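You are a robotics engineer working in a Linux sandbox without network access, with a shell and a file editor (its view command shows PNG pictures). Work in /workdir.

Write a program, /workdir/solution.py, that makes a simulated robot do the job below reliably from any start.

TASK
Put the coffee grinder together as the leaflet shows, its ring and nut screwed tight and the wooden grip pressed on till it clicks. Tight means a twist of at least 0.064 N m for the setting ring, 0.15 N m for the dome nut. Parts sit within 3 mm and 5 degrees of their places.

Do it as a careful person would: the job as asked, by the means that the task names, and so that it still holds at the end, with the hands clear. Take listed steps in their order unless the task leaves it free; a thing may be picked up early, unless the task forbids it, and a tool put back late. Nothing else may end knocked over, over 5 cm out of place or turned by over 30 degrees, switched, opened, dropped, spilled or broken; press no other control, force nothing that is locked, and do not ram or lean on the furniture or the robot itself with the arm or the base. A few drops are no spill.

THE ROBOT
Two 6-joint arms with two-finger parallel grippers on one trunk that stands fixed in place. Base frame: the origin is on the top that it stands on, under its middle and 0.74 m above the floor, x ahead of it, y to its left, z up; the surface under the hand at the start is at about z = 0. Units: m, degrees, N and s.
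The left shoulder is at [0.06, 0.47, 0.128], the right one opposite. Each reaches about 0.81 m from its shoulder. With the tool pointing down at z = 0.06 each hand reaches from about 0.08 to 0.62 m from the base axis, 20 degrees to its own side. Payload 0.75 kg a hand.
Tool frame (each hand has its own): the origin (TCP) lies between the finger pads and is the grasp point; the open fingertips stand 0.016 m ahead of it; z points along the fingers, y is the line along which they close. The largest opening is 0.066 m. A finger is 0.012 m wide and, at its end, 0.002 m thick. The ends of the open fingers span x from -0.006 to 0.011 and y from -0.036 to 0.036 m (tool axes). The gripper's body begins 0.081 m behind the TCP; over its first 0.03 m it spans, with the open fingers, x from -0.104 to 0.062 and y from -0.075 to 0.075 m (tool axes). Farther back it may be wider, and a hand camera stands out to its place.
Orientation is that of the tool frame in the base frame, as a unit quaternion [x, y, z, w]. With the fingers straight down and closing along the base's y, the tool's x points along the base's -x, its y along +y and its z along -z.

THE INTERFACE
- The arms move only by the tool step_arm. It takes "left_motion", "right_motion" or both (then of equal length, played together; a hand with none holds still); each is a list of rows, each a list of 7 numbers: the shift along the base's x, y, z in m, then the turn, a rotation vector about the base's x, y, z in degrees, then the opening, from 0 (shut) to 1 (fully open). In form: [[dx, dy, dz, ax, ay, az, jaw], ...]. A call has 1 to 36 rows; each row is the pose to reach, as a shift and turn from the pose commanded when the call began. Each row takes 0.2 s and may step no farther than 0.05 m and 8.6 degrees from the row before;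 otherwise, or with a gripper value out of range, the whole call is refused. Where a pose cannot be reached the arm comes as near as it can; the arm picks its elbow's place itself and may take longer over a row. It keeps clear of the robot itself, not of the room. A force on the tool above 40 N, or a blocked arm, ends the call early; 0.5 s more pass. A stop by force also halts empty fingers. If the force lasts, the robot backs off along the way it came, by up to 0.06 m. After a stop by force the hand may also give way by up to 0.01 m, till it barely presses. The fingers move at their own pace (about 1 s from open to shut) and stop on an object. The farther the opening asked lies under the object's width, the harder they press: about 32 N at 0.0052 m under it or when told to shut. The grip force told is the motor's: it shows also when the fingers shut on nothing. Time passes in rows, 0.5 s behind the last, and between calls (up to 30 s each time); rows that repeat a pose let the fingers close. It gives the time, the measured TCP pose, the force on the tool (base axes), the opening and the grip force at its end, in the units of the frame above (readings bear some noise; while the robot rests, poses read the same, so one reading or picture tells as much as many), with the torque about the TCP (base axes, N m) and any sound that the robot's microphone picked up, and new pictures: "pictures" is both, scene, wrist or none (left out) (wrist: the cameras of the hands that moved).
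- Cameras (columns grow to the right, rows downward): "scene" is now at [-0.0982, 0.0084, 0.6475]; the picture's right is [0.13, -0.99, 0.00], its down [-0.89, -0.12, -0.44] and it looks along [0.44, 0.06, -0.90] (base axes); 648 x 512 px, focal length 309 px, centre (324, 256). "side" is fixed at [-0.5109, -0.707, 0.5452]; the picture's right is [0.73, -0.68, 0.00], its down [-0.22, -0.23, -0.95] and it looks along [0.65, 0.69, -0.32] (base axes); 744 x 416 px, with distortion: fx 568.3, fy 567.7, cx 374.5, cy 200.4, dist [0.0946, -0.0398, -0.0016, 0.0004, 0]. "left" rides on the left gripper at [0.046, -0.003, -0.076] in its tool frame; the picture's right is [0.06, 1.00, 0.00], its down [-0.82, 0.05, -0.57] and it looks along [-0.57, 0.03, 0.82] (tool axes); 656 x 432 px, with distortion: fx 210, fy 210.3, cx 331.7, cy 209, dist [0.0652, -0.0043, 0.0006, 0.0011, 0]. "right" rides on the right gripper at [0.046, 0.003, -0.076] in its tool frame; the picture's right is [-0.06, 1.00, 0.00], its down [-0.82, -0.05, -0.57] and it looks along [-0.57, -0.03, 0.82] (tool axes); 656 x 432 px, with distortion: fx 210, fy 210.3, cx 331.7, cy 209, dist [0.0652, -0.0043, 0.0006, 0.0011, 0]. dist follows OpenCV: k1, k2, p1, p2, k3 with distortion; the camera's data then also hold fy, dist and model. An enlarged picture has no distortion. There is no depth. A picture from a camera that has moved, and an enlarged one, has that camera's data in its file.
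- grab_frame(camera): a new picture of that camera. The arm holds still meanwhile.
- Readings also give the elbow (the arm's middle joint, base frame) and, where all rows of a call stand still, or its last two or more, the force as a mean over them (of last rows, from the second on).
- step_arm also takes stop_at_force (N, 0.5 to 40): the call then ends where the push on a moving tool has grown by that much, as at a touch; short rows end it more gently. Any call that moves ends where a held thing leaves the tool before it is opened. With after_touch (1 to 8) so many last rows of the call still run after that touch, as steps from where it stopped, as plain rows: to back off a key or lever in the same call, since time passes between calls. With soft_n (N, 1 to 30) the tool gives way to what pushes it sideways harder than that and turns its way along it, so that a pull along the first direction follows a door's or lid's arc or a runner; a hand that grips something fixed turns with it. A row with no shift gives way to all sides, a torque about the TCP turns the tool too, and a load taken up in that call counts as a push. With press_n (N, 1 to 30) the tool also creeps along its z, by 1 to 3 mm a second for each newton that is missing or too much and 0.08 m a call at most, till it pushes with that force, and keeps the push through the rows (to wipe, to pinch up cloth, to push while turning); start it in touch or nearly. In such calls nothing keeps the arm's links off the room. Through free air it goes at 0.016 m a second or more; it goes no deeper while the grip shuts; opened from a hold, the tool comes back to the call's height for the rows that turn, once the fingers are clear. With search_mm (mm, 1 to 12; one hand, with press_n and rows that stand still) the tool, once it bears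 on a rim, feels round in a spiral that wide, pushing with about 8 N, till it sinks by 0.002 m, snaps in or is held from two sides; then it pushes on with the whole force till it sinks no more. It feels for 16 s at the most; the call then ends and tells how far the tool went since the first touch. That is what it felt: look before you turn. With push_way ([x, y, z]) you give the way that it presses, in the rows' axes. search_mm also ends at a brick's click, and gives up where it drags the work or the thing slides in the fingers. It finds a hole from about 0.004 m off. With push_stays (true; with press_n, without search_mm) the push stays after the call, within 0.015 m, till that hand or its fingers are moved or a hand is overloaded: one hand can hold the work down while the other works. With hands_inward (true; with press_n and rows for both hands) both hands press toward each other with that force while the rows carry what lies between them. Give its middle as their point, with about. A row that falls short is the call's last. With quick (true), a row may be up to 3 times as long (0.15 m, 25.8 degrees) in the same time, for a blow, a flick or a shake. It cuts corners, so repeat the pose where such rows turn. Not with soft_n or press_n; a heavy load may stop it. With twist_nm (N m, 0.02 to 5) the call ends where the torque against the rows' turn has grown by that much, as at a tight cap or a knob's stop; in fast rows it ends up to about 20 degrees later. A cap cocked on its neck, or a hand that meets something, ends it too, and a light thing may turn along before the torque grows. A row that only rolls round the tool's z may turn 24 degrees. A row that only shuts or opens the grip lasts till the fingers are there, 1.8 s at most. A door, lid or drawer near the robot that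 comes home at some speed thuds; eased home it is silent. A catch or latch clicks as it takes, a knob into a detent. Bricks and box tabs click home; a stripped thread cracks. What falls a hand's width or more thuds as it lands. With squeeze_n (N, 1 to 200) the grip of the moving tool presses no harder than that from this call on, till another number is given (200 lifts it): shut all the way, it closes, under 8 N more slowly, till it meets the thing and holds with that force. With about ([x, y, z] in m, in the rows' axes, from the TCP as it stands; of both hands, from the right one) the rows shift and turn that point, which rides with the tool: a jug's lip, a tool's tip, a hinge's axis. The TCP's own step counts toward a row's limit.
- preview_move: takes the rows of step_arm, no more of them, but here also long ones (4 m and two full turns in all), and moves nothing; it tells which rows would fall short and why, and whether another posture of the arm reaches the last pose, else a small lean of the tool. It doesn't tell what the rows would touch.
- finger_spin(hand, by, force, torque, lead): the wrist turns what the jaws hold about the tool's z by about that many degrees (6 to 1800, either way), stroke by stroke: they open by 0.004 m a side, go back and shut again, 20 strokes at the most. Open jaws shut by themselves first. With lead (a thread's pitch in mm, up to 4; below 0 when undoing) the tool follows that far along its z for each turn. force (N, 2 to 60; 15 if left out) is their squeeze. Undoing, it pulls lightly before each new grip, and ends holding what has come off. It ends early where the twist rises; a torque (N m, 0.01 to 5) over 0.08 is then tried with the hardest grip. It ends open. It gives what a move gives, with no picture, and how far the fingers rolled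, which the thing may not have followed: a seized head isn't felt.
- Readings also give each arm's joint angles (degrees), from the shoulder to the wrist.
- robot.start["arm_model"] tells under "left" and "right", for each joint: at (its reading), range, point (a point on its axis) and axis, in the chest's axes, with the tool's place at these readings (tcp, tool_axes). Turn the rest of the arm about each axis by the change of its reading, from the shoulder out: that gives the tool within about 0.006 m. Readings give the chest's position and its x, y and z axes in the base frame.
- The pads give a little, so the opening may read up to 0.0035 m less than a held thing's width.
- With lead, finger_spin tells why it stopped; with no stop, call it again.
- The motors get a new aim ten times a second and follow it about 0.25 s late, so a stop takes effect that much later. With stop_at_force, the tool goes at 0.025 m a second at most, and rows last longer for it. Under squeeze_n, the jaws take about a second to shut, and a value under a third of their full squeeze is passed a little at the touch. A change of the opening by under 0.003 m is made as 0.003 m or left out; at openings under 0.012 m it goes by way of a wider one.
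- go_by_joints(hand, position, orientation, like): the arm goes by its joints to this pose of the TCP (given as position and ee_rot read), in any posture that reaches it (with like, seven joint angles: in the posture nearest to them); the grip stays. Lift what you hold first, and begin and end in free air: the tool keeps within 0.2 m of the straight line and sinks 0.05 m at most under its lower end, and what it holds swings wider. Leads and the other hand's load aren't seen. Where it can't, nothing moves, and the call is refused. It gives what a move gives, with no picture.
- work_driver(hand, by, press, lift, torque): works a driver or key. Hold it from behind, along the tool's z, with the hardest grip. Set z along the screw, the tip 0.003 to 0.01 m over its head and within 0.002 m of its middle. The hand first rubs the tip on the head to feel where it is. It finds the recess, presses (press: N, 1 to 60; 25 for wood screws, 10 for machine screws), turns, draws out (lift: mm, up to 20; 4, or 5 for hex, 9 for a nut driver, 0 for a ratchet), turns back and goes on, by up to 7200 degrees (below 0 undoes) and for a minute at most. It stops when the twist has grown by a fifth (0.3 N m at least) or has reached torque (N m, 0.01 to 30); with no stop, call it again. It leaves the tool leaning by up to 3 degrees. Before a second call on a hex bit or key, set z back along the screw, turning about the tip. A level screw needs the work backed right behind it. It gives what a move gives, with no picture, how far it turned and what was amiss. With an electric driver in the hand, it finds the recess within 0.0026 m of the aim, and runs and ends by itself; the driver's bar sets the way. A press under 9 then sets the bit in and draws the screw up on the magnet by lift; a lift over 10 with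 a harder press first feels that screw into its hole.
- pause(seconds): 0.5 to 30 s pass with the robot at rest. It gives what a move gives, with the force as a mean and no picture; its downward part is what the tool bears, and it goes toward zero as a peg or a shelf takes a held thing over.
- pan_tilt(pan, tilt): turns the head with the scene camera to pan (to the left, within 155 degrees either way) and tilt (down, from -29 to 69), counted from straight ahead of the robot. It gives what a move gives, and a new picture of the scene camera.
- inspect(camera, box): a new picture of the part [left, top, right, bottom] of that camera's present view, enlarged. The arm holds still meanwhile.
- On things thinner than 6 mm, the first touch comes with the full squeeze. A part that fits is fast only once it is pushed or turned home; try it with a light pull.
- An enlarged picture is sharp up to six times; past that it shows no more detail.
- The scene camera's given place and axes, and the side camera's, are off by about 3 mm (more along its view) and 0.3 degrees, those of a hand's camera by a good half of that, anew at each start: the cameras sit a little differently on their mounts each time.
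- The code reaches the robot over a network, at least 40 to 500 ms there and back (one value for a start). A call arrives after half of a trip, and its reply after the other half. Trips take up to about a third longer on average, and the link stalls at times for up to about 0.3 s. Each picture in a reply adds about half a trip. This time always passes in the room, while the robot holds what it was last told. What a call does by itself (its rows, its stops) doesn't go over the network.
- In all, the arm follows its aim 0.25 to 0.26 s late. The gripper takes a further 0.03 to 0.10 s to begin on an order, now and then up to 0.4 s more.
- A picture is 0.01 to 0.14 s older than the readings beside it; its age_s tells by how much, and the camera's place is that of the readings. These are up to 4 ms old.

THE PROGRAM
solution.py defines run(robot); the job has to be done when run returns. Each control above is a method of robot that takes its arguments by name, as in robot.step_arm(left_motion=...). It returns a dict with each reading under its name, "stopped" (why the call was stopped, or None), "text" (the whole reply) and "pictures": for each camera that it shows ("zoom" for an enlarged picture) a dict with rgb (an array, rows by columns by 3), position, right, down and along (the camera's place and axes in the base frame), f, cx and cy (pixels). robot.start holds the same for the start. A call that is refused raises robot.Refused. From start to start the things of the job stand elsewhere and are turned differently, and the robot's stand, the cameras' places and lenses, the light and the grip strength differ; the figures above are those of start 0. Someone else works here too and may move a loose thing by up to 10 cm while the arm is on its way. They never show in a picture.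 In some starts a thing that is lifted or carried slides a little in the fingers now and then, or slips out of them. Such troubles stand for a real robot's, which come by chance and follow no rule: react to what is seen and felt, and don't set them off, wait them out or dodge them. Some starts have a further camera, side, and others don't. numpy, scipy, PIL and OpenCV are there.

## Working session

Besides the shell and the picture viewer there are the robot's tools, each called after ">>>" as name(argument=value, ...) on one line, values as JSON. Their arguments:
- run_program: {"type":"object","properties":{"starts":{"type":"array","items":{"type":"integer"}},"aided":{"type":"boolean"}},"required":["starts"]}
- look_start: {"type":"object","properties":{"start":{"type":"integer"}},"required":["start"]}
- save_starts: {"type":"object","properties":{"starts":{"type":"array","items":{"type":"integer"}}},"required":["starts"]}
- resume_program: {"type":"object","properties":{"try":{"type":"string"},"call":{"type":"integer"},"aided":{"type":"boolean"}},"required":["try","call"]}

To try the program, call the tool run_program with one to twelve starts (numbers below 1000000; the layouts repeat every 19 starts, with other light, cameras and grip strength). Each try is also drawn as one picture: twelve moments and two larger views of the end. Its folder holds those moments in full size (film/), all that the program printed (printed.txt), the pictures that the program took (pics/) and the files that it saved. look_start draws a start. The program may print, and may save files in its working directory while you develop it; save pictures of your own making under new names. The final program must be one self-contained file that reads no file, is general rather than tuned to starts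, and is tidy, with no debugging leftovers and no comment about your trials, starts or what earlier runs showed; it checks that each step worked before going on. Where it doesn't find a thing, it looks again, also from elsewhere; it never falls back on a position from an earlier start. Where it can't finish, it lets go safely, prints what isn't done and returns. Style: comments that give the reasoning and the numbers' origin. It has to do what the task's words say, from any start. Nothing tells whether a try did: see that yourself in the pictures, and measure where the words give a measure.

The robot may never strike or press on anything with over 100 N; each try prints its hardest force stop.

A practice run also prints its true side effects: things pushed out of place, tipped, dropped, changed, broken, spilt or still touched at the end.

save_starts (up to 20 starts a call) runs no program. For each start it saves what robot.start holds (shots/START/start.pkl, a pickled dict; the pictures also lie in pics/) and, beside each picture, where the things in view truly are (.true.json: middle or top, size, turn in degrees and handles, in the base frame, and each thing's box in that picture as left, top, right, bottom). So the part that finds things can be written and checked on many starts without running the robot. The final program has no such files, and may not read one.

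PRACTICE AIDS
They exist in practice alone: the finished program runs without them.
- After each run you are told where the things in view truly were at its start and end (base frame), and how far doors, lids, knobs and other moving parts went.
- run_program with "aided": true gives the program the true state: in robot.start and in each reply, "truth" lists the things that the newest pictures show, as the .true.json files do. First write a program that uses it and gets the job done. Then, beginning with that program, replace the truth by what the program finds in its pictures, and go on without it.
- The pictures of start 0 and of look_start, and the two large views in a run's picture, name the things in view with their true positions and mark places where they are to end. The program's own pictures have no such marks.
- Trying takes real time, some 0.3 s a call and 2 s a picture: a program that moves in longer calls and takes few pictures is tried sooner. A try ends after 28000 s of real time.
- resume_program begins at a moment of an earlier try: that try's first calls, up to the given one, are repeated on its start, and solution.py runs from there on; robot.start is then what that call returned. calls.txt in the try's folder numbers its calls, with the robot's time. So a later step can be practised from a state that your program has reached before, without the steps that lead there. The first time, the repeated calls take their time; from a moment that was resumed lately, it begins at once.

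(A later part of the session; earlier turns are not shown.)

```bash
cd /workdir/dev; cat src/80_steps.py
```

```text
# ---------------------------------------------------------------------------------------------
# The steps of the leaflet
# ---------------------------------------------------------------------------------------------

TAIL = 0.085  # from the crank's hub to its pin
# Where a part's aim lies at each try (mm, and degrees for a keyed part). The first two trust the pictures.
DITHER = [(0, 0, 0), (0, 0, 0), (1.5, 0, -1.5), (-0.8, 1.3, 1.5), (-0.8, -1.3, 3)]


def see_body(cell, arm):
    if not cell.look(arm, BODY) and not cell.look(None, BODY):
        cell.lose(BODY)
        raise Trouble('the body is not where it was')


def hold_fast(cell, arm):
    if not see_load(cell, arm):
        raise Trouble(f'the {arm.load} has turned in the fingers')


def put_drawer_in(cell):
    """The opening is only 1.4 mm wider than the drawer. So the drawer goes in askew, one corner
    first, is pushed against that side of the opening, and is straightened there."""
    if DRAWER in cell.mounted():
        return shut_drawer(cell)
    tell_front(cell)
    make_room(cell)
    arm, _ = fetch(cell, DRAWER, drawer_run(cell))
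    back = pose((0, 0.0566, 0))

    def aim(out, up=0.0, aside=0.0, skew=0.0):
        return drawer_at(cell, out, up) @ back @ pose((aside, 0, 0), rz(skew)) @ inv(back) @ inv(cell.belief.values[DRAWER])

    def standing_out():
        return (DRAWER.hold - apply(inv(drawer_at(cell, 0)) @ cell.frame_of(DRAWER), DRAWER.hold))[1]

    # The drawer's back is over the body's base plate from 98 mm out, and meets the opening at 86 mm.
    arm.travel(aim(0.105, 0.03))
    hold_fast(cell, arm)
    see_body(cell, arm)
    arm.line(aim(0.094, 0.008), speed=0.05)
    for side, further in ((1, 0), (-1, 0), (1, 1.5 * MM), (-1, 1.5 * MM)):
        hold_fast(cell, arm)
        skew, off = side * rad(8), side * (2.5 * MM + further)
        arm.line(aim(0.093, 0.5 * MM, -off, skew), speed=0.03, free=False)
        arm.settle(aim(0.093, 0.5 * MM, -off, skew), MM, (cell.belief.values[DRAWER] @ back)[:3, 3], 0.8 * MM, tries=3)
        for way in ((0.086, 0, -off, skew), (0.086, 0, off, skew), (0.084, 0, off, skew / 4), (0.078, 0, off / 2), (0.07, 0), (0.058, 0), (0.047, 0)):
            arm.line(aim(*way), speed=0.025, free=False)
            if standing_out() > way[0] + 0.006:
                break
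        if standing_out() < 0.066:
            break
        arm.line(aim(0.094, 0.003), speed=0.03, free=False)
        cell.belief.loosen(BODY, spread([1.5, 1.5, 0], [0, 0, 1.5]))
        see_body(cell, arm)
    else:
        raise Trouble('the drawer does not go into its opening')
    out = standing_out()
    cell.hand_over(DRAWER, BODY, spread(1, 1))
    cell.belief.put(DRAWER, inv(cell.frame_of(BODY)) @ drawer_at(cell, out), spread([0.6, 2, 1], [3, 0.5, 1]))
    arm.grip(WIDEST)
    arm.line(shifted(arm.tool(), UP * 0.035 - cell.frame_of(BODY)[:3, 1] * 0.03), speed=0.06)
    shut_drawer(cell)


def shut_drawer(cell):
    """Pushes on the knob with the fingertips nearly shut."""
    def standing_out():
        return -(inv(drawer_at(cell, 0)) @ cell.frame_of(DRAWER))[1, 3]

    options = []
    for arm, facing, lean in itertools.product(cell.arms, DRAWER.facings, rad(LEANS)):
        pusher = hand_at(np.array([0, -0.0625, 0.02]), facing, lean)
        frames = [drawer_at(cell, out, up) @ pusher for out, up in ((0, 0), (standing_out() + 0.01, 0), (standing_out() + 0.01, 0.03))]
        options.append((burden(cell, arm, frames, 0.005, (DRAWER,)) + abs(lean) + norm(gap(arm.tool(), frames[2])[3:]) / 2, arm, pusher))
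    cost, arm, pusher = min(options, key=lambda option: option[0])
    if cost == np.inf:
        raise Trouble('no hand can shut the drawer')
    make_way(cell, arm)
    arm.travel(drawer_at(cell, standing_out() + 0.012, 0.035) @ pusher, 0.005)
    arm.line(drawer_at(cell, standing_out() + 0.012) @ pusher, speed=0.06)
    for out in (0.025, 0.01, *np.arange(0.002, -0.012, -0.003)):
        if out < standing_out():
            arm.line(drawer_at(cell, out) @ pusher, speed=0.04, free=False)
            if arm.miss(drawer_at(cell, out) @ pusher) @ cell.frame_of(BODY)[:3, 1] < (-0.0035 if out < 0 else -0.008):
                break
    out = max(-(inv(drawer_at(cell, 0) @ pusher) @ arm.tool())[:3, 3] @ pusher[1, :3], 0)
    arm.line(drawer_at(cell, out + 0.012) @ pusher)
    arm.opening = WIDEST
    arm.line(drawer_at(cell, out + 0.04, 0.035) @ pusher)
    cell.belief.loosen(BODY, spread([1, 3, 0], [0, 0, 1.5], cell.frame_of(BODY)))
    cell.belief.put(DRAWER, inv(cell.frame_of(BODY)) @ drawer_at(cell, out), spread([0.6, 1.5, 0.3], 0.4))
    see_body(cell, arm)
    cell.look(arm, DRAWER)
    if standing_out() > 2.2 * MM:
        raise Trouble('the drawer is not shut')


def seat_of(cell, part, yaw, up=0.0):
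    """A part's pose on its way down to its seat. Up high it is centred on the shaft's tip, since the
    shaft may lean till the hopper holds it; lower down on the body's axis."""
    if part is GRIP:
        return pose(apply(cell.frame_of(CRANK), (TAIL, 0, 0.008)) + UP * up, rz(yaw))
    body = cell.frame_of(BODY)
    place = apply(body, (0, 0, part.seat + up))
    if SHAFT in cell.mounted():
        tip = apply(cell.frame_of(SHAFT), (0, 0, SHAFT.height))
        place[:2] += (tip - place)[:2] * np.clip((part.seat + up - HOPPER.seat) / 0.06, 0, 1)
    return pose(place, rz(yaw_of(cell.frame_of(SHAFT) if part is CRANK else body) + yaw))


def put_on(cell, part, marks, yaws=None, free=0.0, floor=-4 * MM, within=3 * MM):
    """Takes a part and lowers it onto its seat. The marks are the parts by which it is aimed; it
    comes down by the height called free below the grinder's top before it can meet anything.
    Gives the arm, which still holds it."""
    clear = grinder_top(cell) - seat_of(cell, part, 0)[2, 3]
    goals = {yaw: [seat_of(cell, part, yaw, up) for up in (0, clear + 0.018)] for yaw in (part.yaws if yaws is None else yaws)}
    arm, yaw = fetch(cell, part, goals)
    play = {CRANK: rad(9), BURR: rad(2), HOPPER: rad(1.5)}.get(part, 0)

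    def aim(up, stray=(0, 0, 0)):
        stray = dither + stray
        return shifted(seat_of(cell, part, yaw + stray[2] * play, up), stray * [MM, MM, 0]) @ inv(cell.belief.values[part])

    def feel_around(up, radius):
        ring = [(radius * np.cos(angle), radius * np.sin(angle), radius * np.sin(2 * angle) / 2) for angle in np.linspace(0, 2 * np.pi, 13)]
        arm.follow([arm.joints_for(aim(up, stray)) for stray in ring], free=False)

    # It first stops short of the axis, where the camera sees past the part.
    dither = np.zeros(3)
    hover = shifted(aim(clear + 0.016), -0.02 * aim(0)[:3, 0] * [1, 1, 0])
    arm.travel(hover if arm.reaches(hover) else aim(clear + 0.016))
    up = clear - free + 0.004
    for attempt, dither in enumerate(np.array(DITHER)):
        hold_fast(cell, arm)
        see_body(cell, arm)
        for mark in marks:
            cell.look(arm, mark)
        if part is SHAFT:  # the hand's camera looks along it and can't tell well how it hangs
            cell.look(None, SHAFT)
        if not attempt and free:
            arm.line(aim(clear + 0.008))
        arm.line(aim(up), speed=0.05, free=not attempt)
        arm.settle(aim(up), 0.7 * MM, cell.belief.values[part][:3, 3], tries=4)
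        up = lower(cell, arm, aim, floor)
        for radius in (1.6, 2.6):
            if up > within and part is not SHAFT:
                feel_around(up - 3 * MM, radius)
                up = lower(cell, arm, aim, floor)
        see_load(cell, arm)
        up = (cell.frame_of(part) - seat_of(cell, part, yaw))[2, 3]
        if up < within:
            return arm
        up += 0.006
        arm.line(aim(up), speed=0.03, free=False)
        cell.belief.loosen(BODY, spread([0.5, 0.5, 0], [0, 0, 0.5]))
        if SHAFT in cell.mounted():
            cell.belief.loosen(SHAFT, spread(0, [0.3, 0.3, 10] if HOPPER in cell.mounted() else [1.5, 1.5, 10]))
        if part is GRIP:
            see_crank(cell, arm)
    raise Trouble(f'the {part} does not go down onto its seat')


def leave_on(cell, arm, shift=0.6, lean=0.6):
    """Lets a part go on its seat, which centres it to within so many mm and degrees, and sees that it stays."""
    part = arm.load
    let_go(cell, arm, BODY, max(grinder_top(cell), cell.frame_of(part)[2, 3] + part.height) + 0.012)
    seat = seat_of(cell, GRIP, 0, MM) if part is GRIP else cell.frame_of(BODY) @ pose(UP * part.seat, rz(yaw_of(cell.belief.values[part])))
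    cell.belief.put(part, inv(cell.frame_of(BODY)) @ seat, spread([shift, shift, 0.7], [lean, lean, 3]))
    if not cell.look(arm, part, least=0.35) and not cell.look(None, part, least=0.35):
        cell.lose(part)
        raise Trouble(f'the {part} is not on its seat')


def put_burr_in(cell):
    leave_on(cell, put_on(cell, BURR, [], free=0.009))


def put_shaft_in(cell):
    leave_on(cell, put_on(cell, SHAFT, [BURR], free=0.019), lean=1.5)


def put_spring_on(cell):
    leave_on(cell, put_on(cell, SPRING, [SHAFT]), shift=1, lean=1.5)


def put_hopper_on(cell):
    leave_on(cell, put_on(cell, HOPPER, [SHAFT], free=0.03), shift=0.4, lean=0.3)
    cell.belief.put(SHAFT, pose(UP * SHAFT.seat, rz(yaw_of(cell.belief.values[SHAFT]))), spread(0.4, [0.25, 0.25, 15]))


def put_ring_on(cell):
    leave_on(cell, put_on(cell, RING, [SHAFT]))


def put_washer_on(cell):
    leave_on(cell, put_on(cell, WASHER, [SHAFT]))


def put_spacer_on(cell):
    leave_on(cell, put_on(cell, SPACER, [SHAFT]))


def put_crank_on(cell):
    """The crank has to point where the other hand can hold it for the nut. If none of the square's
    four ways does, the shaft is turned first."""
    def choices(turn):
        cranks = {yaw: seat_of(cell, CRANK, yaw - turn) for yaw in SHAFT.yaws}
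        goals = {yaw: [crank, shifted(crank, UP * 0.035)] for yaw, crank in cranks.items() if best_hold(cell, crank)}
        return [yaw for yaw, goal in goals.items() if any(burden(cell, arm, [each @ grasp for each in goal], CRANK.width + LOOSE, (CRANK,)) < 1.5
                                                          for (_, _, grasp), arm in itertools.product(grasps(CRANK), cell.arms))]

    arm = nearest_arm(cell)
    for _ in range(3):
        make_way(cell, arm)
        arm.travel(on_axis(arm, apply(cell.frame_of(SHAFT), (0, 0, SHAFT.height + 0.012)), 0) @ pose((-0.025, 0, 0)), WIDEST)
        cell.belief.loosen(SHAFT, spread(0, [0, 0, 30]))
        see_body(cell, arm)
        cell.look(arm, SHAFT)
        yaws = choices(0)
        if yaws:
            arm = put_on(cell, CRANK, [SHAFT], yaws, floor=-1 * MM)
            let_go(cell, arm, BODY, grinder_top(cell) + 0.02)
            return see_crank(cell, arm)
        turn = max(rad([45, 30, 60, 15, 75]), key=lambda turn: len(choices(turn)))
        flats = wrap(yaw_of(on_axis(arm, cell.frame_of(SHAFT)[:3, 3], 0)) - yaw_of(cell.frame_of(SHAFT)), np.pi / 2)
        spin(cell, arm, SHAFT, 0.118, flats, turn)
    raise Trouble('there is no way to put the crank on')


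def see_crank(cell, arm):
    """The crank may swing round with the shaft. Till the nut is tight it may also droop by 13 degrees."""
    yaw = yaw_of(cell.belief.values[CRANK])
    for droop, swing in ((0, 8), (6, 8), (12, 8), (0, 30), (10, 30)):
        cell.belief.put(CRANK, pose(UP * CRANK.seat, rz(yaw) @ ry(rad(droop))), spread([0.7, 0.7, 1], [2, 2.5, swing], rz(yaw)))
        if cell.look(arm, CRANK, least=0.5):
            if GRIP in cell.mounted():
                cell.belief.put(GRIP, inv(cell.frame_of(BODY)) @ seat_of(cell, GRIP, 0), spread(1, 1))
            return
    raise Trouble('the crank is not seen on the shaft')


def put_nut_on(cell):
    leave_on(cell, put_on(cell, NUT, [SHAFT]), lean=1.5)


# Screwing

STROKE = rad(140)  # the last joint rolls this far to either side


def nearest_arm(cell):
    return min(cell.arms, key=lambda arm: norm(arm.shoulder - cell.frame_of(BODY)[:3, 3]))


def on_axis(arm, point, roll):
    """The tool pointing down with its tips at a point and its last joint at the given angle. The axis
    of that joint passes a millimetre beside the point, so that the part lies well on the pads."""
    frame = pose(point + UP * GRIP_POINT[2], ry(np.pi))
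    return frame @ pose(axes=rz(roll - arm.side * arm.joints_for(frame)[5])) @ pose((-MM, 0, 0))


def spin(cell, arm, part, height, roll, angle):
    """Takes the shaft, or the nut on it, at a height on that part, and turns it gently clockwise with all that it carries."""
    def aim(up, roll):
        return on_axis(arm, apply(cell.frame_of(part), UP * (height + up)), roll)

    arm.travel(aim(0.045, roll), part.width + LOOSE)
    see_body(cell, arm)
    cell.look(arm, part)
    arm.line(aim(0, roll), speed=0.05)
    arm.settle(aim(0, roll), MM, (0, 0, GRIP_POINT[2]), MM, tries=4)
    arm.grip(0, 15)
    arm.send([arm.command @ pose(axes=rz(each)) for each in angle * (1 - np.cos(np.linspace(0, np.pi, 4 + int(angle / rad(5))))) / 2])
    arm.grip(part.width + LOOSE)
    arm.line(aim(0.045, arm.roll()), speed=0.07)
    for each in {SHAFT, CRANK, NUT, GRIP} & {*cell.mounted()}:
        cell.belief.put(each, pose(axes=rz(-angle)) @ cell.belief.values[each], spread(0.5, [0.4, 0.4, 5]))


def wind(arm, tight):
    """One clockwise stroke. Tells whether the twist has come to the tight one."""
    while arm.roll() < STROKE - rad(8):
        if arm.turn(STROKE - arm.roll(), twist_nm=0.08):
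            break
        # That stop also comes by chance, so the twist is felt in small steps.
        twists = []
        while arm.roll() < STROKE + rad(15) and (len(twists) < 4 or max(twists[-3:]) > 0.08):
            arm.turn(rad(3))
            twists.append(arm.twist())
            if len(twists) > 1 and min(twists[-2:]) > tight:
                return True
    return False


def screw_down(cell, arm, part, home, pitch, tight, squeeze):
    """Turns a part down its thread, stroke by stroke, till it is tight near the height called home."""
    def aim(up, roll=-STROKE):
        return on_axis(arm, apply(cell.frame_of(part), part.hold + UP * up), roll)

    arm.travel(aim(grinder_top(cell) + 0.012 - cell.frame_of(part)[2, 3]), part.width + LOOSE)
    see_body(cell, arm)
    cell.look(arm, part)
    for _ in range(14):
        arm.line(aim(0), speed=0.05)
        arm.settle(aim(0), MM, (0, 0, GRIP_POINT[2]), MM, tries=4)
        arm.grip(0, squeeze)
        if abs(arm.width() - part.width + 1.5 * MM) > 4 * MM:
            raise Trouble(f'the fingers missed the {part}')
        arm.send([shifted(arm.command, -UP * 3 * MM)])  # the thread draws the part down
        is_tight = wind(arm, tight)
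        height = max(cell.belief.values[part][2, 3] - pitch * (arm.roll() + STROKE) / (2 * np.pi), home)
        arm.grip(part.width + LOOSE)
        arm.resume()
        arm.follow(arm.between([arm.joints(), arm.joints_for(aim(MM, arm.roll() if is_tight else -STROKE))]))
        cell.belief.put(part, pose(UP * height), spread([0.4, 0.4, 0.7], 0.5))
        cell.look(arm, part, least=0.35)
        if is_tight and cell.belief.values[part][2, 3] < (home + part.seat) / 2:
            cell.belief.put(part, pose(UP * home), spread([0.5, 0.5, 0.4], 0.4))
            return
        if is_tight:
            arm.follow(arm.between([arm.joints(), arm.joints_for(aim(MM))]))
    raise Trouble(f'the {part} does not come tight')


def rise(cell, arm):
    arm.line(shifted(arm.tool(), UP * (grinder_top(cell) + 0.015 - apply(arm.tool(), GRIP_POINT)[2])), speed=0.07)


def tighten_ring(cell):
    arm = nearest_arm(cell)
    make_way(cell, arm)
    screw_down(cell, arm, RING, 0.1392, 1.5 * MM, tight=0.14, squeeze=18)
    rise(cell, arm)


def best_hold(cell, crank):
    """How one hand can hold the crank's tail from the side while the other turns the nut over it.
    Gives both arms and the holding tool's pose on the crank, or None."""
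    options = []
    for turner, holder in itertools.permutations(cell.arms):
        rolls = [on_axis(turner, apply(cell.frame_of(BODY), UP * NUT.seat), roll) for roll in np.linspace(-STROKE, STROKE, 9)]
        cost = burden(cell, turner, [rolls[4], shifted(rolls[4], UP * 0.03)], NUT.width + LOOSE, PARTS)
        swept = np.concatenate([turner.balls(turner.joints_for(each), NUT.width + LOOSE)[-40:] for each in rolls])
        for lean, skew in itertools.product(rad([-70, 70, -60, -80]), rad([0, 15, -15, 30, -30])):
            hold = backed(hand_at(np.array([TAIL, 0, 0.004]), np.pi * (lean > 0) + skew, lean), -0.004)
            frames = [crank @ hold, shifted(crank @ hold, -UP * 0.02), backed(crank @ hold, 0.04)]
            total = cost + burden(cell, holder, frames, 0.04, (CRANK,)) + abs(skew)
            if total < np.inf:
                balls = holder.balls(holder.joints_for(frames[0]), 0.022)
                apart = np.min(norm(balls[:, None, :3] - swept[:, :3], axis=2) - balls[:, 3:] - swept[:, 3])
                options += [(total + max(0.03 - apart, 0) * 100, turner, holder, hold)] * bool(apart > 0.008)
    return min(options, key=lambda option: option[0])[1:] if options else None


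def level_crank(cell):
    return pose(apply(cell.frame_of(BODY), UP * CRANK.seat), rz(yaw_of(cell.frame_of(CRANK))))


def tighten_nut(cell):
    """The shaft turns freely, so the other hand holds the crank, level, against the twist."""
    way = best_hold(cell, level_crank(cell))
    if not way:
        raise Trouble('no hand can hold the crank')
    turner, holder, hold = way

    def at_tail():
        return shifted(level_crank(cell) @ hold, apply(cell.frame_of(CRANK), (TAIL, 0, 0.004)) - apply(level_crank(cell), (TAIL, 0, 0.004)))

    make_way(cell, holder)
    holder.travel(backed(at_tail(), 0.04), 0.04)
    see_crank(cell, holder)
    holder.line(at_tail(), speed=0.05)
    holder.settle(at_tail(), 2 * MM)
    holder.grip(0, 15)
    if not 0.016 < holder.width() < 0.025:
        raise Trouble('the fingers missed the crank')
    goal = level_crank(cell) @ hold
    holder.line(goal, speed=0.04, free=False)
    holder.line(shifted(goal, -UP * holder.miss(goal)[2]), speed=0.04, free=False)
    cell.belief.put(CRANK, inv(cell.frame_of(BODY)) @ level_crank(cell), spread(0.7, [1, 2, 2]))
    screw_down(cell, turner, NUT, 0.1773, MM, tight=0.23, squeeze=200)
    rise(cell, turner)
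    holder.grip(0.04)
    holder.line(backed(holder.tool(), 0.04), speed=0.06)
    holder.park()


# The wooden grip

def swing_crank(cell, yaw):
    """Turns the crank to a direction on the body by its nut; clockwise only, which can't loosen that."""
    arm = nearest_arm(cell)
    for _ in range(5):
        angle = (yaw_of(cell.belief.values[CRANK]) - yaw + rad(3)) % (2 * np.pi) - rad(3)
        if angle < rad(3):
            return
        angle = min(angle, 2 * STROKE)
        make_way(cell, arm)
        spin(cell, arm, NUT, NUT.hold[2], -angle / 2, angle)
        arm.park()
        see_crank(cell, None)
    raise Trouble('the crank does not stay where it is turned to')


def best_pinch(cell, crank):
    """How a hand can come from the side, with one finger over the grip and one under the crank.
    Gives the cost, the arm and the tool's pose on the crank."""
    options = []
    for arm, skew, side, rise in itertools.product(cell.arms, rad(np.arange(-90, 91, 15)), (1, -1), rad([0, 8])):
        axes = rz(np.pi + skew) @ ry(np.pi / 2 + rise) @ rz(side * np.pi / 2)
        pinch = pose((TAIL, 0, 0.0225) - axes @ (GRIP_POINT - (0, 0, 0.004)), axes)
        cost = burden(cell, arm, [crank @ backed(pinch, away) for away in (0, 0.025, 0.05)], WIDEST, (CRANK, GRIP))
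        options.append((cost + abs(skew) / 3 + 4 * rise, arm, pinch))
    return min(options, key=lambda option: option[0])


def put_grip_on(cell):
    """First the crank is turned, if need be, to where the grip can be put on and pressed."""
    def cost(turn):
        crank = level_crank(cell) @ pose(axes=rz(-turn))
        goals = {yaw: [crank @ pose((TAIL, 0, up), rz(yaw)) for up in (0.008, 0.045)] for yaw in GRIP.yaws}
        pinch = best_pinch(cell, crank)[0]
        return pinch + 1.5 * (turn > 0) + (0 if pinch < np.inf and best_way(cell, GRIP, goals, (CRANK,)) else 3)

    turn = min(rad(np.arange(0, 360, 30)), key=cost) if cost(0) > 1.5 else 0
    swing_crank(cell, yaw_of(cell.belief.values[CRANK]) - turn)
    cell.snaps = 0
    leave_on(cell, put_on(cell, GRIP, [CRANK], floor=-1 * MM, within=4.5 * MM), shift=1, lean=1.5)


def press_grip(cell):
    """The grip and the crank's tail are squeezed together, so that the press doesn't tip the grinder."""
    if cell.snaps:
        return
    cost, arm, pinch = best_pinch(cell, level_crank(cell))
    if cost == np.inf:
        raise Trouble('no hand can press the grip')
    make_way(cell, arm)
    arm.travel(backed(cell.frame_of(CRANK) @ pinch, 0.05), WIDEST)
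    see_crank(cell, arm)
    arm.line(cell.frame_of(CRANK) @ pinch, speed=0.05)
    arm.settle(cell.frame_of(CRANK) @ pinch, 1.5 * MM)
    arm.grip(0)
    arm.send([arm.command] * 3)
    arm.grip(WIDEST)
    arm.line(backed(arm.tool(), 0.05), speed=0.06)
    see_crank(cell, arm)
    if not cell.snaps:
        raise Trouble('the grip has not clicked')


def finish(cell):
    """Turns the crank as in the leaflet's last picture, and sees that the parts which show are in place."""
    swing_crank(cell, 0)
    make_way(cell)
    see_body(cell, None)
    missing = [str(part) for part in (HOPPER, NUT, GRIP) if not cell.look(None, part, least=0.35)]
    if missing:
        raise Trouble(f'the {" and the ".join(missing)} cannot be seen in place')


# Each step with the part that it puts on, if any.
STEPS = [('drawer in', put_drawer_in, None), ('ring burr in', put_burr_in, BURR), ('shaft in', put_shaft_in, SHAFT),
         ('spring on', put_spring_on, SPRING), ('hopper on', put_hopper_on, HOPPER), ('setting ring on', put_ring_on, RING),
         ('setting ring tight', tighten_ring, None), ('washer on', put_washer_on, WASHER), ('spacer on', put_spacer_on, SPACER),
         ('crank on', put_crank_on, CRANK), ('dome nut on', put_nut_on, NUT), ('dome nut tight', tighten_nut, None),
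         ('wooden grip on', put_grip_on, GRIP), ('wooden grip pressed', press_grip, None), ('last check', finish, None)]
```

```bash
cd /workdir/dev; cat src/90_run.py; cat hooks.py
```

```text
# ---------------------------------------------------------------------------------------------
# The whole job
# ---------------------------------------------------------------------------------------------

def calibrate(cell, arm):
    """Looks at the nearest big thing from three sides, which tells the errors of the wrist's joints."""
    thing = min((BODY, BOARD), key=lambda part: norm(cell.frame_of(part)[:3, 3] - arm.shoulder) - 0.2 * (part is BODY))
    place = cell.frame_of(thing)[:3, 3]
    heading = bearing(place - arm.shoulder)
    for facing, lean in rad([(0, 25), (90, 0), (-90, 0)]):
        frames = [hand_at(place - rz(heading) @ (back, 0, 0) + UP * 0.17, heading + facing, lean) for back in np.arange(0, 0.2, 0.02)]
        frames = [frame for frame in frames if burden(cell, arm, [frame, shifted(frame, -UP * 0.02)], WIDEST) < 1]
        if frames:
            arm.travel(frames[0], WIDEST)
            if not cell.look(arm, thing, least=0.65):
                cell.lose(thing)
                raise Trouble(f'the {thing} is not where it was')


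def prepare(cell):
    for arm in cell.arms:
        make_way(cell, arm)
        calibrate(cell, arm)


def back_off(cell):
    """After trouble: lets go of the grinder, lifts any load clear of it and takes the hands out of the way."""
    for arm in sorted(cell.arms, key=lambda arm: lean_of(arm.tool()), reverse=True):
        arm.resume()
        if arm.load is BODY:
            cell.hand_over(BODY, None, spread(3, 3))
        with contextlib.suppress(Trouble):
            if arm.load:
                lift_clear(cell, arm)
            elif arm.room([arm.joints()])[0] < 0.01:
                arm.grip(max(arm.opening, arm.width() + LOOSE))
                arm.line(backed(arm.tool(), 0.04), speed=0.06)
    make_way(cell)


def put_down(cell):
    """Empties the hands."""
    for arm in cell.arms:
        if arm.load:
            part = arm.load
            spots = [apply(cell.frame_of(BOARD), ON_BOARD[SHAFT])] if part is SHAFT else free_spots(cell, part)
            frames = (stood(part, spot, yaw) for spot in spots for yaw in np.arange(0, 6, 0.5))
            back = inv(cell.belief.values[part])
            frame = next((frame for frame in frames if burden(
                cell, arm, [shifted(frame, UP * up) @ back for up in (0.003, 0.04)], part.width + LOOSE, (part,)) < 2), None)
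            if frame is None:
                raise Trouble(f'there is no place to put the {part} down')
            set_down(cell, arm, frame)


def attempt(cell, step, part=None):
    """Does a step, unless its part is on already. After trouble it sorts things out and begins anew."""
    troubled = False
    for tries_left in range(7, -1, -1):
        try:
            if troubled:
                back_off(cell)
                survey(cell)
                put_down(cell)
            return None if part in cell.mounted() else step(cell)
        except Trouble as trouble:
            print(f'Trouble: {trouble}.')
            troubled = True
            if not tries_left:
                raise


def run(robot):
    cell, left_to_do = Cell(robot), list(STEPS)
    try:
        for arm in cell.arms:
            cell.learn_mount(arm)
        attempt(cell, survey)
        attempt(cell, prepare)
        while left_to_do:
            attempt(cell, *left_to_do[0][1:])
            del left_to_do[0]
        print('The grinder is put together.')
    except (Trouble, robot.Refused):
        for tidy in (back_off, put_down, make_way):
            with contextlib.suppress(Trouble, robot.Refused):
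                tidy(cell)
        print('Not done:', ', '.join(step[0] for step in left_to_do))
# ---- development hooks ----
import pickle, time, os, base64, zlib, traceback
np.set_printoptions(precision=2, suppress=True, linewidth=200)
DEV = dict(n=0, log=[], truth={}, calls=0, cell=None, t0=time.time())
def log(*a):
    c = DEV['cell']
    DEV['log'].append(f"[{DEV['calls']}|{c.readings['t'] if c else 0:.0f}] " + ' '.join(str(x) for x in a))
    with open('log.txt', 'a') as f: f.write(DEV['log'][-1] + '\n')
_call = Cell.call
def call(self, name, **k):
    DEV['cell'] = self
    r = _call(self, name, **k); DEV['calls'] += 1
    for t in r.get('truth') or []: DEV['truth'][t['name']] = dict(t, at=DEV['calls'])
    extra = [l for l in r['text'].split('\n') if not l.startswith(('t:', 'left_', 'right_', 'chest', 'head pan', 'left joints allow', 'right joints allow', 'truth')) and 'times; it has' not in l and 'stops so far' not in l and l.strip()]
    if name in ('grab_frame', 'pan_tilt'): extra = []
    if extra or r.get('stopped'): log('  >>', name, r.get('stopped'), ' | '.join(l for l in extra if l != r.get('stopped'))[:400])
    return r
Cell.call = call
def overlay(self, tag=''):
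    arm, pic, part, frame, expected, others, score, surprise, aside = self.last_fit
    im = pic.rgb.copy()
    for fr, col in ((expected, (255, 255, 0)), (frame, (255, 0, 255))):
        o = Outline(pic, part.shape, fr, others, step=5 if col[1] else 3, most=3000)
        if len(o.points):
            for u, v in np.round(o.project(fr)[1]).astype(int): im[v, u] = col
    DEV['n'] += 1; name = f"f{DEV['calls']:04d}_{DEV['n'] % 10}_{arm.name[0] if arm else 's'}_{part.name.split()[-1]}.jpg"
    cv2.imwrite(name, im[..., ::-1], [1, 92])
    with open('fits.pkl', 'ab') as f: pickle.dump(dict(name=name, part=part.name, jpg=cv2.imencode('.jpg', pic.rgb, [1, 96])[1].tobytes(), f=pic.f, centre=pic.centre, frame=frame, score=score, held=bool(arm) and self.carriers.get(part) is arm, width=arm.width() if arm else 0,
        others=[(next((p.name for p in PARTS + [BOARD] if p.shape is sh), 'fingers'), fr) for sh, fr in others]), f)
    g = gap(expected, frame)
    log(f"  fit {arm.name if arm else 'scene'} {part.name} {score:.2f} chi {surprise:.0f} sd {aside * 1000:.1f} d {(g[:3] * 1000).round(1)} {deg(g[3:]).round(1)} {name}")
_fit = Cell.fit
def fit(self, *a, **k):
    s = _fit(self, *a, **k)
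    if k.get('learn', True) or s > 0.5: overlay(self)
    return s
Cell.fit = fit
_lm = Cell.learn_mount
def learn_mount(self, arm): _lm(self, arm); overlay(self)
Cell.learn_mount = learn_mount
def true_frame(part):
    t = DEV['truth'][part.name]; T = pose(t['centre'], rz(rad(t['yaw'])))
    T[:3, 3] -= T[:3, :3] @ (part.shape.middle * [1, 1, 0]); T[2, 3] = t['foot_top_z'][0]
    return T
def tell(cell, *parts):
    for p in parts:
        f = cell.frame_of(p); t = DEV['truth'].get(p.name)
        s = f"{p.name}: believed {(f[:3, 3] * 1000).round(1)} yaw {deg(yaw_of(f)):.1f} lean {deg(lean_of(f)):.1f}"
        if t: s += f" | true({t['at']}) {(true_frame(p)[:3, 3] * 1000).round(1)} yaw {t['yaw']} tilt {t['tilt']} top {t['foot_top_z'][1]}"
        log(s)
def snap(cell, name, arm=None, part=None, margin=0.01):
    pic = cell.picture(arm) if part is None else cell.picture(arm, apply(cell.frame_of(part), part.hull), margin)
    if pic is not None: cv2.imwrite(f"s{DEV['calls']:04d}_{name}.jpg", pic.rgb[..., ::-1], [1, 92])
THINGS = lambda: {p.name: p for p in PARTS + [BOARD]}
class Pk(pickle.Pickler):
    def persistent_id(self, o):
        if isinstance(o, Part) and o.name in THINGS(): return o.name
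        if o is DEV['cell'].robot: return 'robot'
        if isinstance(o, type) and o.__name__ in globals() and globals()[o.__name__] is o and o.__module__ == Cell.__module__: return 'class ' + o.__name__
def checkpoint(cell, name, extra=None):
    keep = cell.readings; cell.readings = {k: v for k, v in keep.items() if k not in ('pictures', 'arm_model')}; cell.last_fit = None
    with open(f'ck_{name}.pkl', 'wb') as f: Pk(f).dump((cell, DEV['calls'], DEV['truth'], extra))
    cell.readings = keep; log('checkpoint', name, 'real', round(time.time() - DEV['t0']))
def restore(robot, blob):
    import io
    class Un(pickle.Unpickler):
        def persistent_load(self, i): return robot if i == 'robot' else globals()[i[6:]] if i.startswith('class ') else THINGS()[i]
    cell, DEV['calls'], DEV['truth'], extra = Un(io.BytesIO(zlib.decompress(base64.b64decode(blob)))).load()
    DEV['cell'] = cell
    return cell, extra
def check_found(cell):
    DEV['quiet'] = 0
    for p in cell.things():
        t = DEV['truth'].get(p.name)
        if t and cell.carriers[p] is None:
            f, F = cell.frame_of(p), true_frame(p); dy = deg(wrap(yaw_of(f) - yaw_of(F), 2 * np.pi / p.repeats)) if p.repeats else 0
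            if norm((f - F)[:2, 3]) > 0.012 or abs(dy) > 6 or t['tilt'] > 3: tell(cell, p)
def traced(name, after=None, before=None):
    f = globals()[name]
    def g(*a, **k):
        log('--', name, *[x for x in a if isinstance(x, (Part, Arm))])
        if before: before(*a, **k)
        try: r = f(*a, **k)
        except Trouble as t:
            if not hasattr(t, 'told'): t.told = 1; log('TROUBLE', t)
            raise
        if after: after(r, *a, **k)
        return r
    globals()[name] = g
def brief(f): return f"{(f[:3, 3] * 1000).round(0)} yaw {deg(yaw_of(f)):.0f}"
def tool_text(f): return f"lean {deg(np.arctan2(-f[2, 0], -f[2, 2])):.0f} facing {deg(bearing(f[:3, 1])) - 90:.0f}"
traced('close_on', before=lambda cell, arm, part, grasp, held: log('   grasp', tool_text(cell.frame_of(part) @ grasp)), after=lambda r, cell, arm, part, grasp, held: tell(cell, part))
traced('move_aside'); traced('set_down'); traced('back_off'); traced('put_down'); traced('tell_front', after=lambda r, cell: tell(cell, BODY)); traced('spin'); traced('survey', after=lambda r, cell: check_found(cell), before=lambda cell: DEV.update(quiet=1)); traced('shut_drawer'); traced('screw_down')
traced('drag_body', after=lambda r, cell, *a: tell(cell, BODY))
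traced('plan_work_place', after=lambda r, cell: log('   plan', brief(cell.frame_of(BODY)), '->', brief(r[0]), r[1], r[2]))
traced('lower', after=lambda r, cell, arm, *a, **k: log('   lowered to', round(r * 1000, 1)))
traced('put_on', after=lambda r, cell, part, *a, **k: tell(cell, part))
traced('see_crank', after=lambda r, cell, arm: tell(cell, CRANK))
traced('wind', after=lambda r, arm, tight: log('   tight' if r else '   not tight', round(deg(arm.roll()))))
_turn = Arm.turn
def turn(self, angle, **k):
    r = _turn(self, angle, **k); log(f"  turn {deg(angle):.0f} -> {deg(self.roll()):.1f} lag {deg(self.side * (self.solve(self.command)[5] - self.joints()[5])):.2f} T {self.twist():.2f} F {self.cell.readings[self.name + '_contact_force']} at {(apply(self.tool(), (0, 0, 0.0145)) * 1000).round(1)} w {self.width() * 1000:.1f} {self.cell.readings[self.name + '_grip_force']}")
    return r
Arm.turn = turn
def dev_main(robot, last=None):
    if BLOB: cell, done = restore(robot, BLOB)
    else:
        cell, done = Cell(robot), 0; DEV['cell'] = cell
        for t in robot.start.get('truth') or []: DEV['truth'][t['name']] = dict(t, at=0)
        for arm in cell.arms: cell.learn_mount(arm)
    for k, (name, step, part) in enumerate([('survey', survey, None), ('prepare', prepare, None)] + STEPS):
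        if k < done: continue
        log('=====', name); attempt(cell, step, part)
        if k == 1: calib(cell)
        if k > 1: tell(cell, *cell.mounted()[-1:])
        checkpoint(cell, '%02d' % (k + 1), k + 1)
        if name == last: break
    return cell
def calib(cell):
    for a in cell.arms:
        v = cell.belief.values; sd = np.sqrt(np.diag(cell.belief.expect(lambda x: a.tool(None, x))[1]))
        log(a.name, 'dq', deg(v[a.name + ' joints']), 'base', v[a.name + ' base'][:3, 3] * 1000, 'cam', gap(a.mount, v[a.name + ' camera'])[:3] * 1000, 'sd', sd[:3] * 1000, deg(sd[3:]), 'trim', deg(a.trim).ravel())
_follow = Arm.follow
def follow(self, path, *a, **k):
    r = _follow(self, path, *a, **k); g = gap(self.links(path[-1])[1], self.reading())
    log(f"  move {self.name[0]} n={len(path)} at {(apply(self.tool(), GRIP_POINT) * 1000).round(1)} miss {(g[:3] * 1000).round(1)} {deg(g[3:]).round(1)} F {self.cell.readings[self.name + '_contact_force']} w {self.width() * 1000:.1f}")
    return r
Arm.follow = follow
def guarded(main):
    def run(robot):
        try: main(robot)
        except Exception as e: log(traceback.format_exc()[-1200:]); print('FAILED', repr(e)[:150])
        print('calls', DEV['calls'], 'real', round(time.time() - DEV['t0']))
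    return run
```

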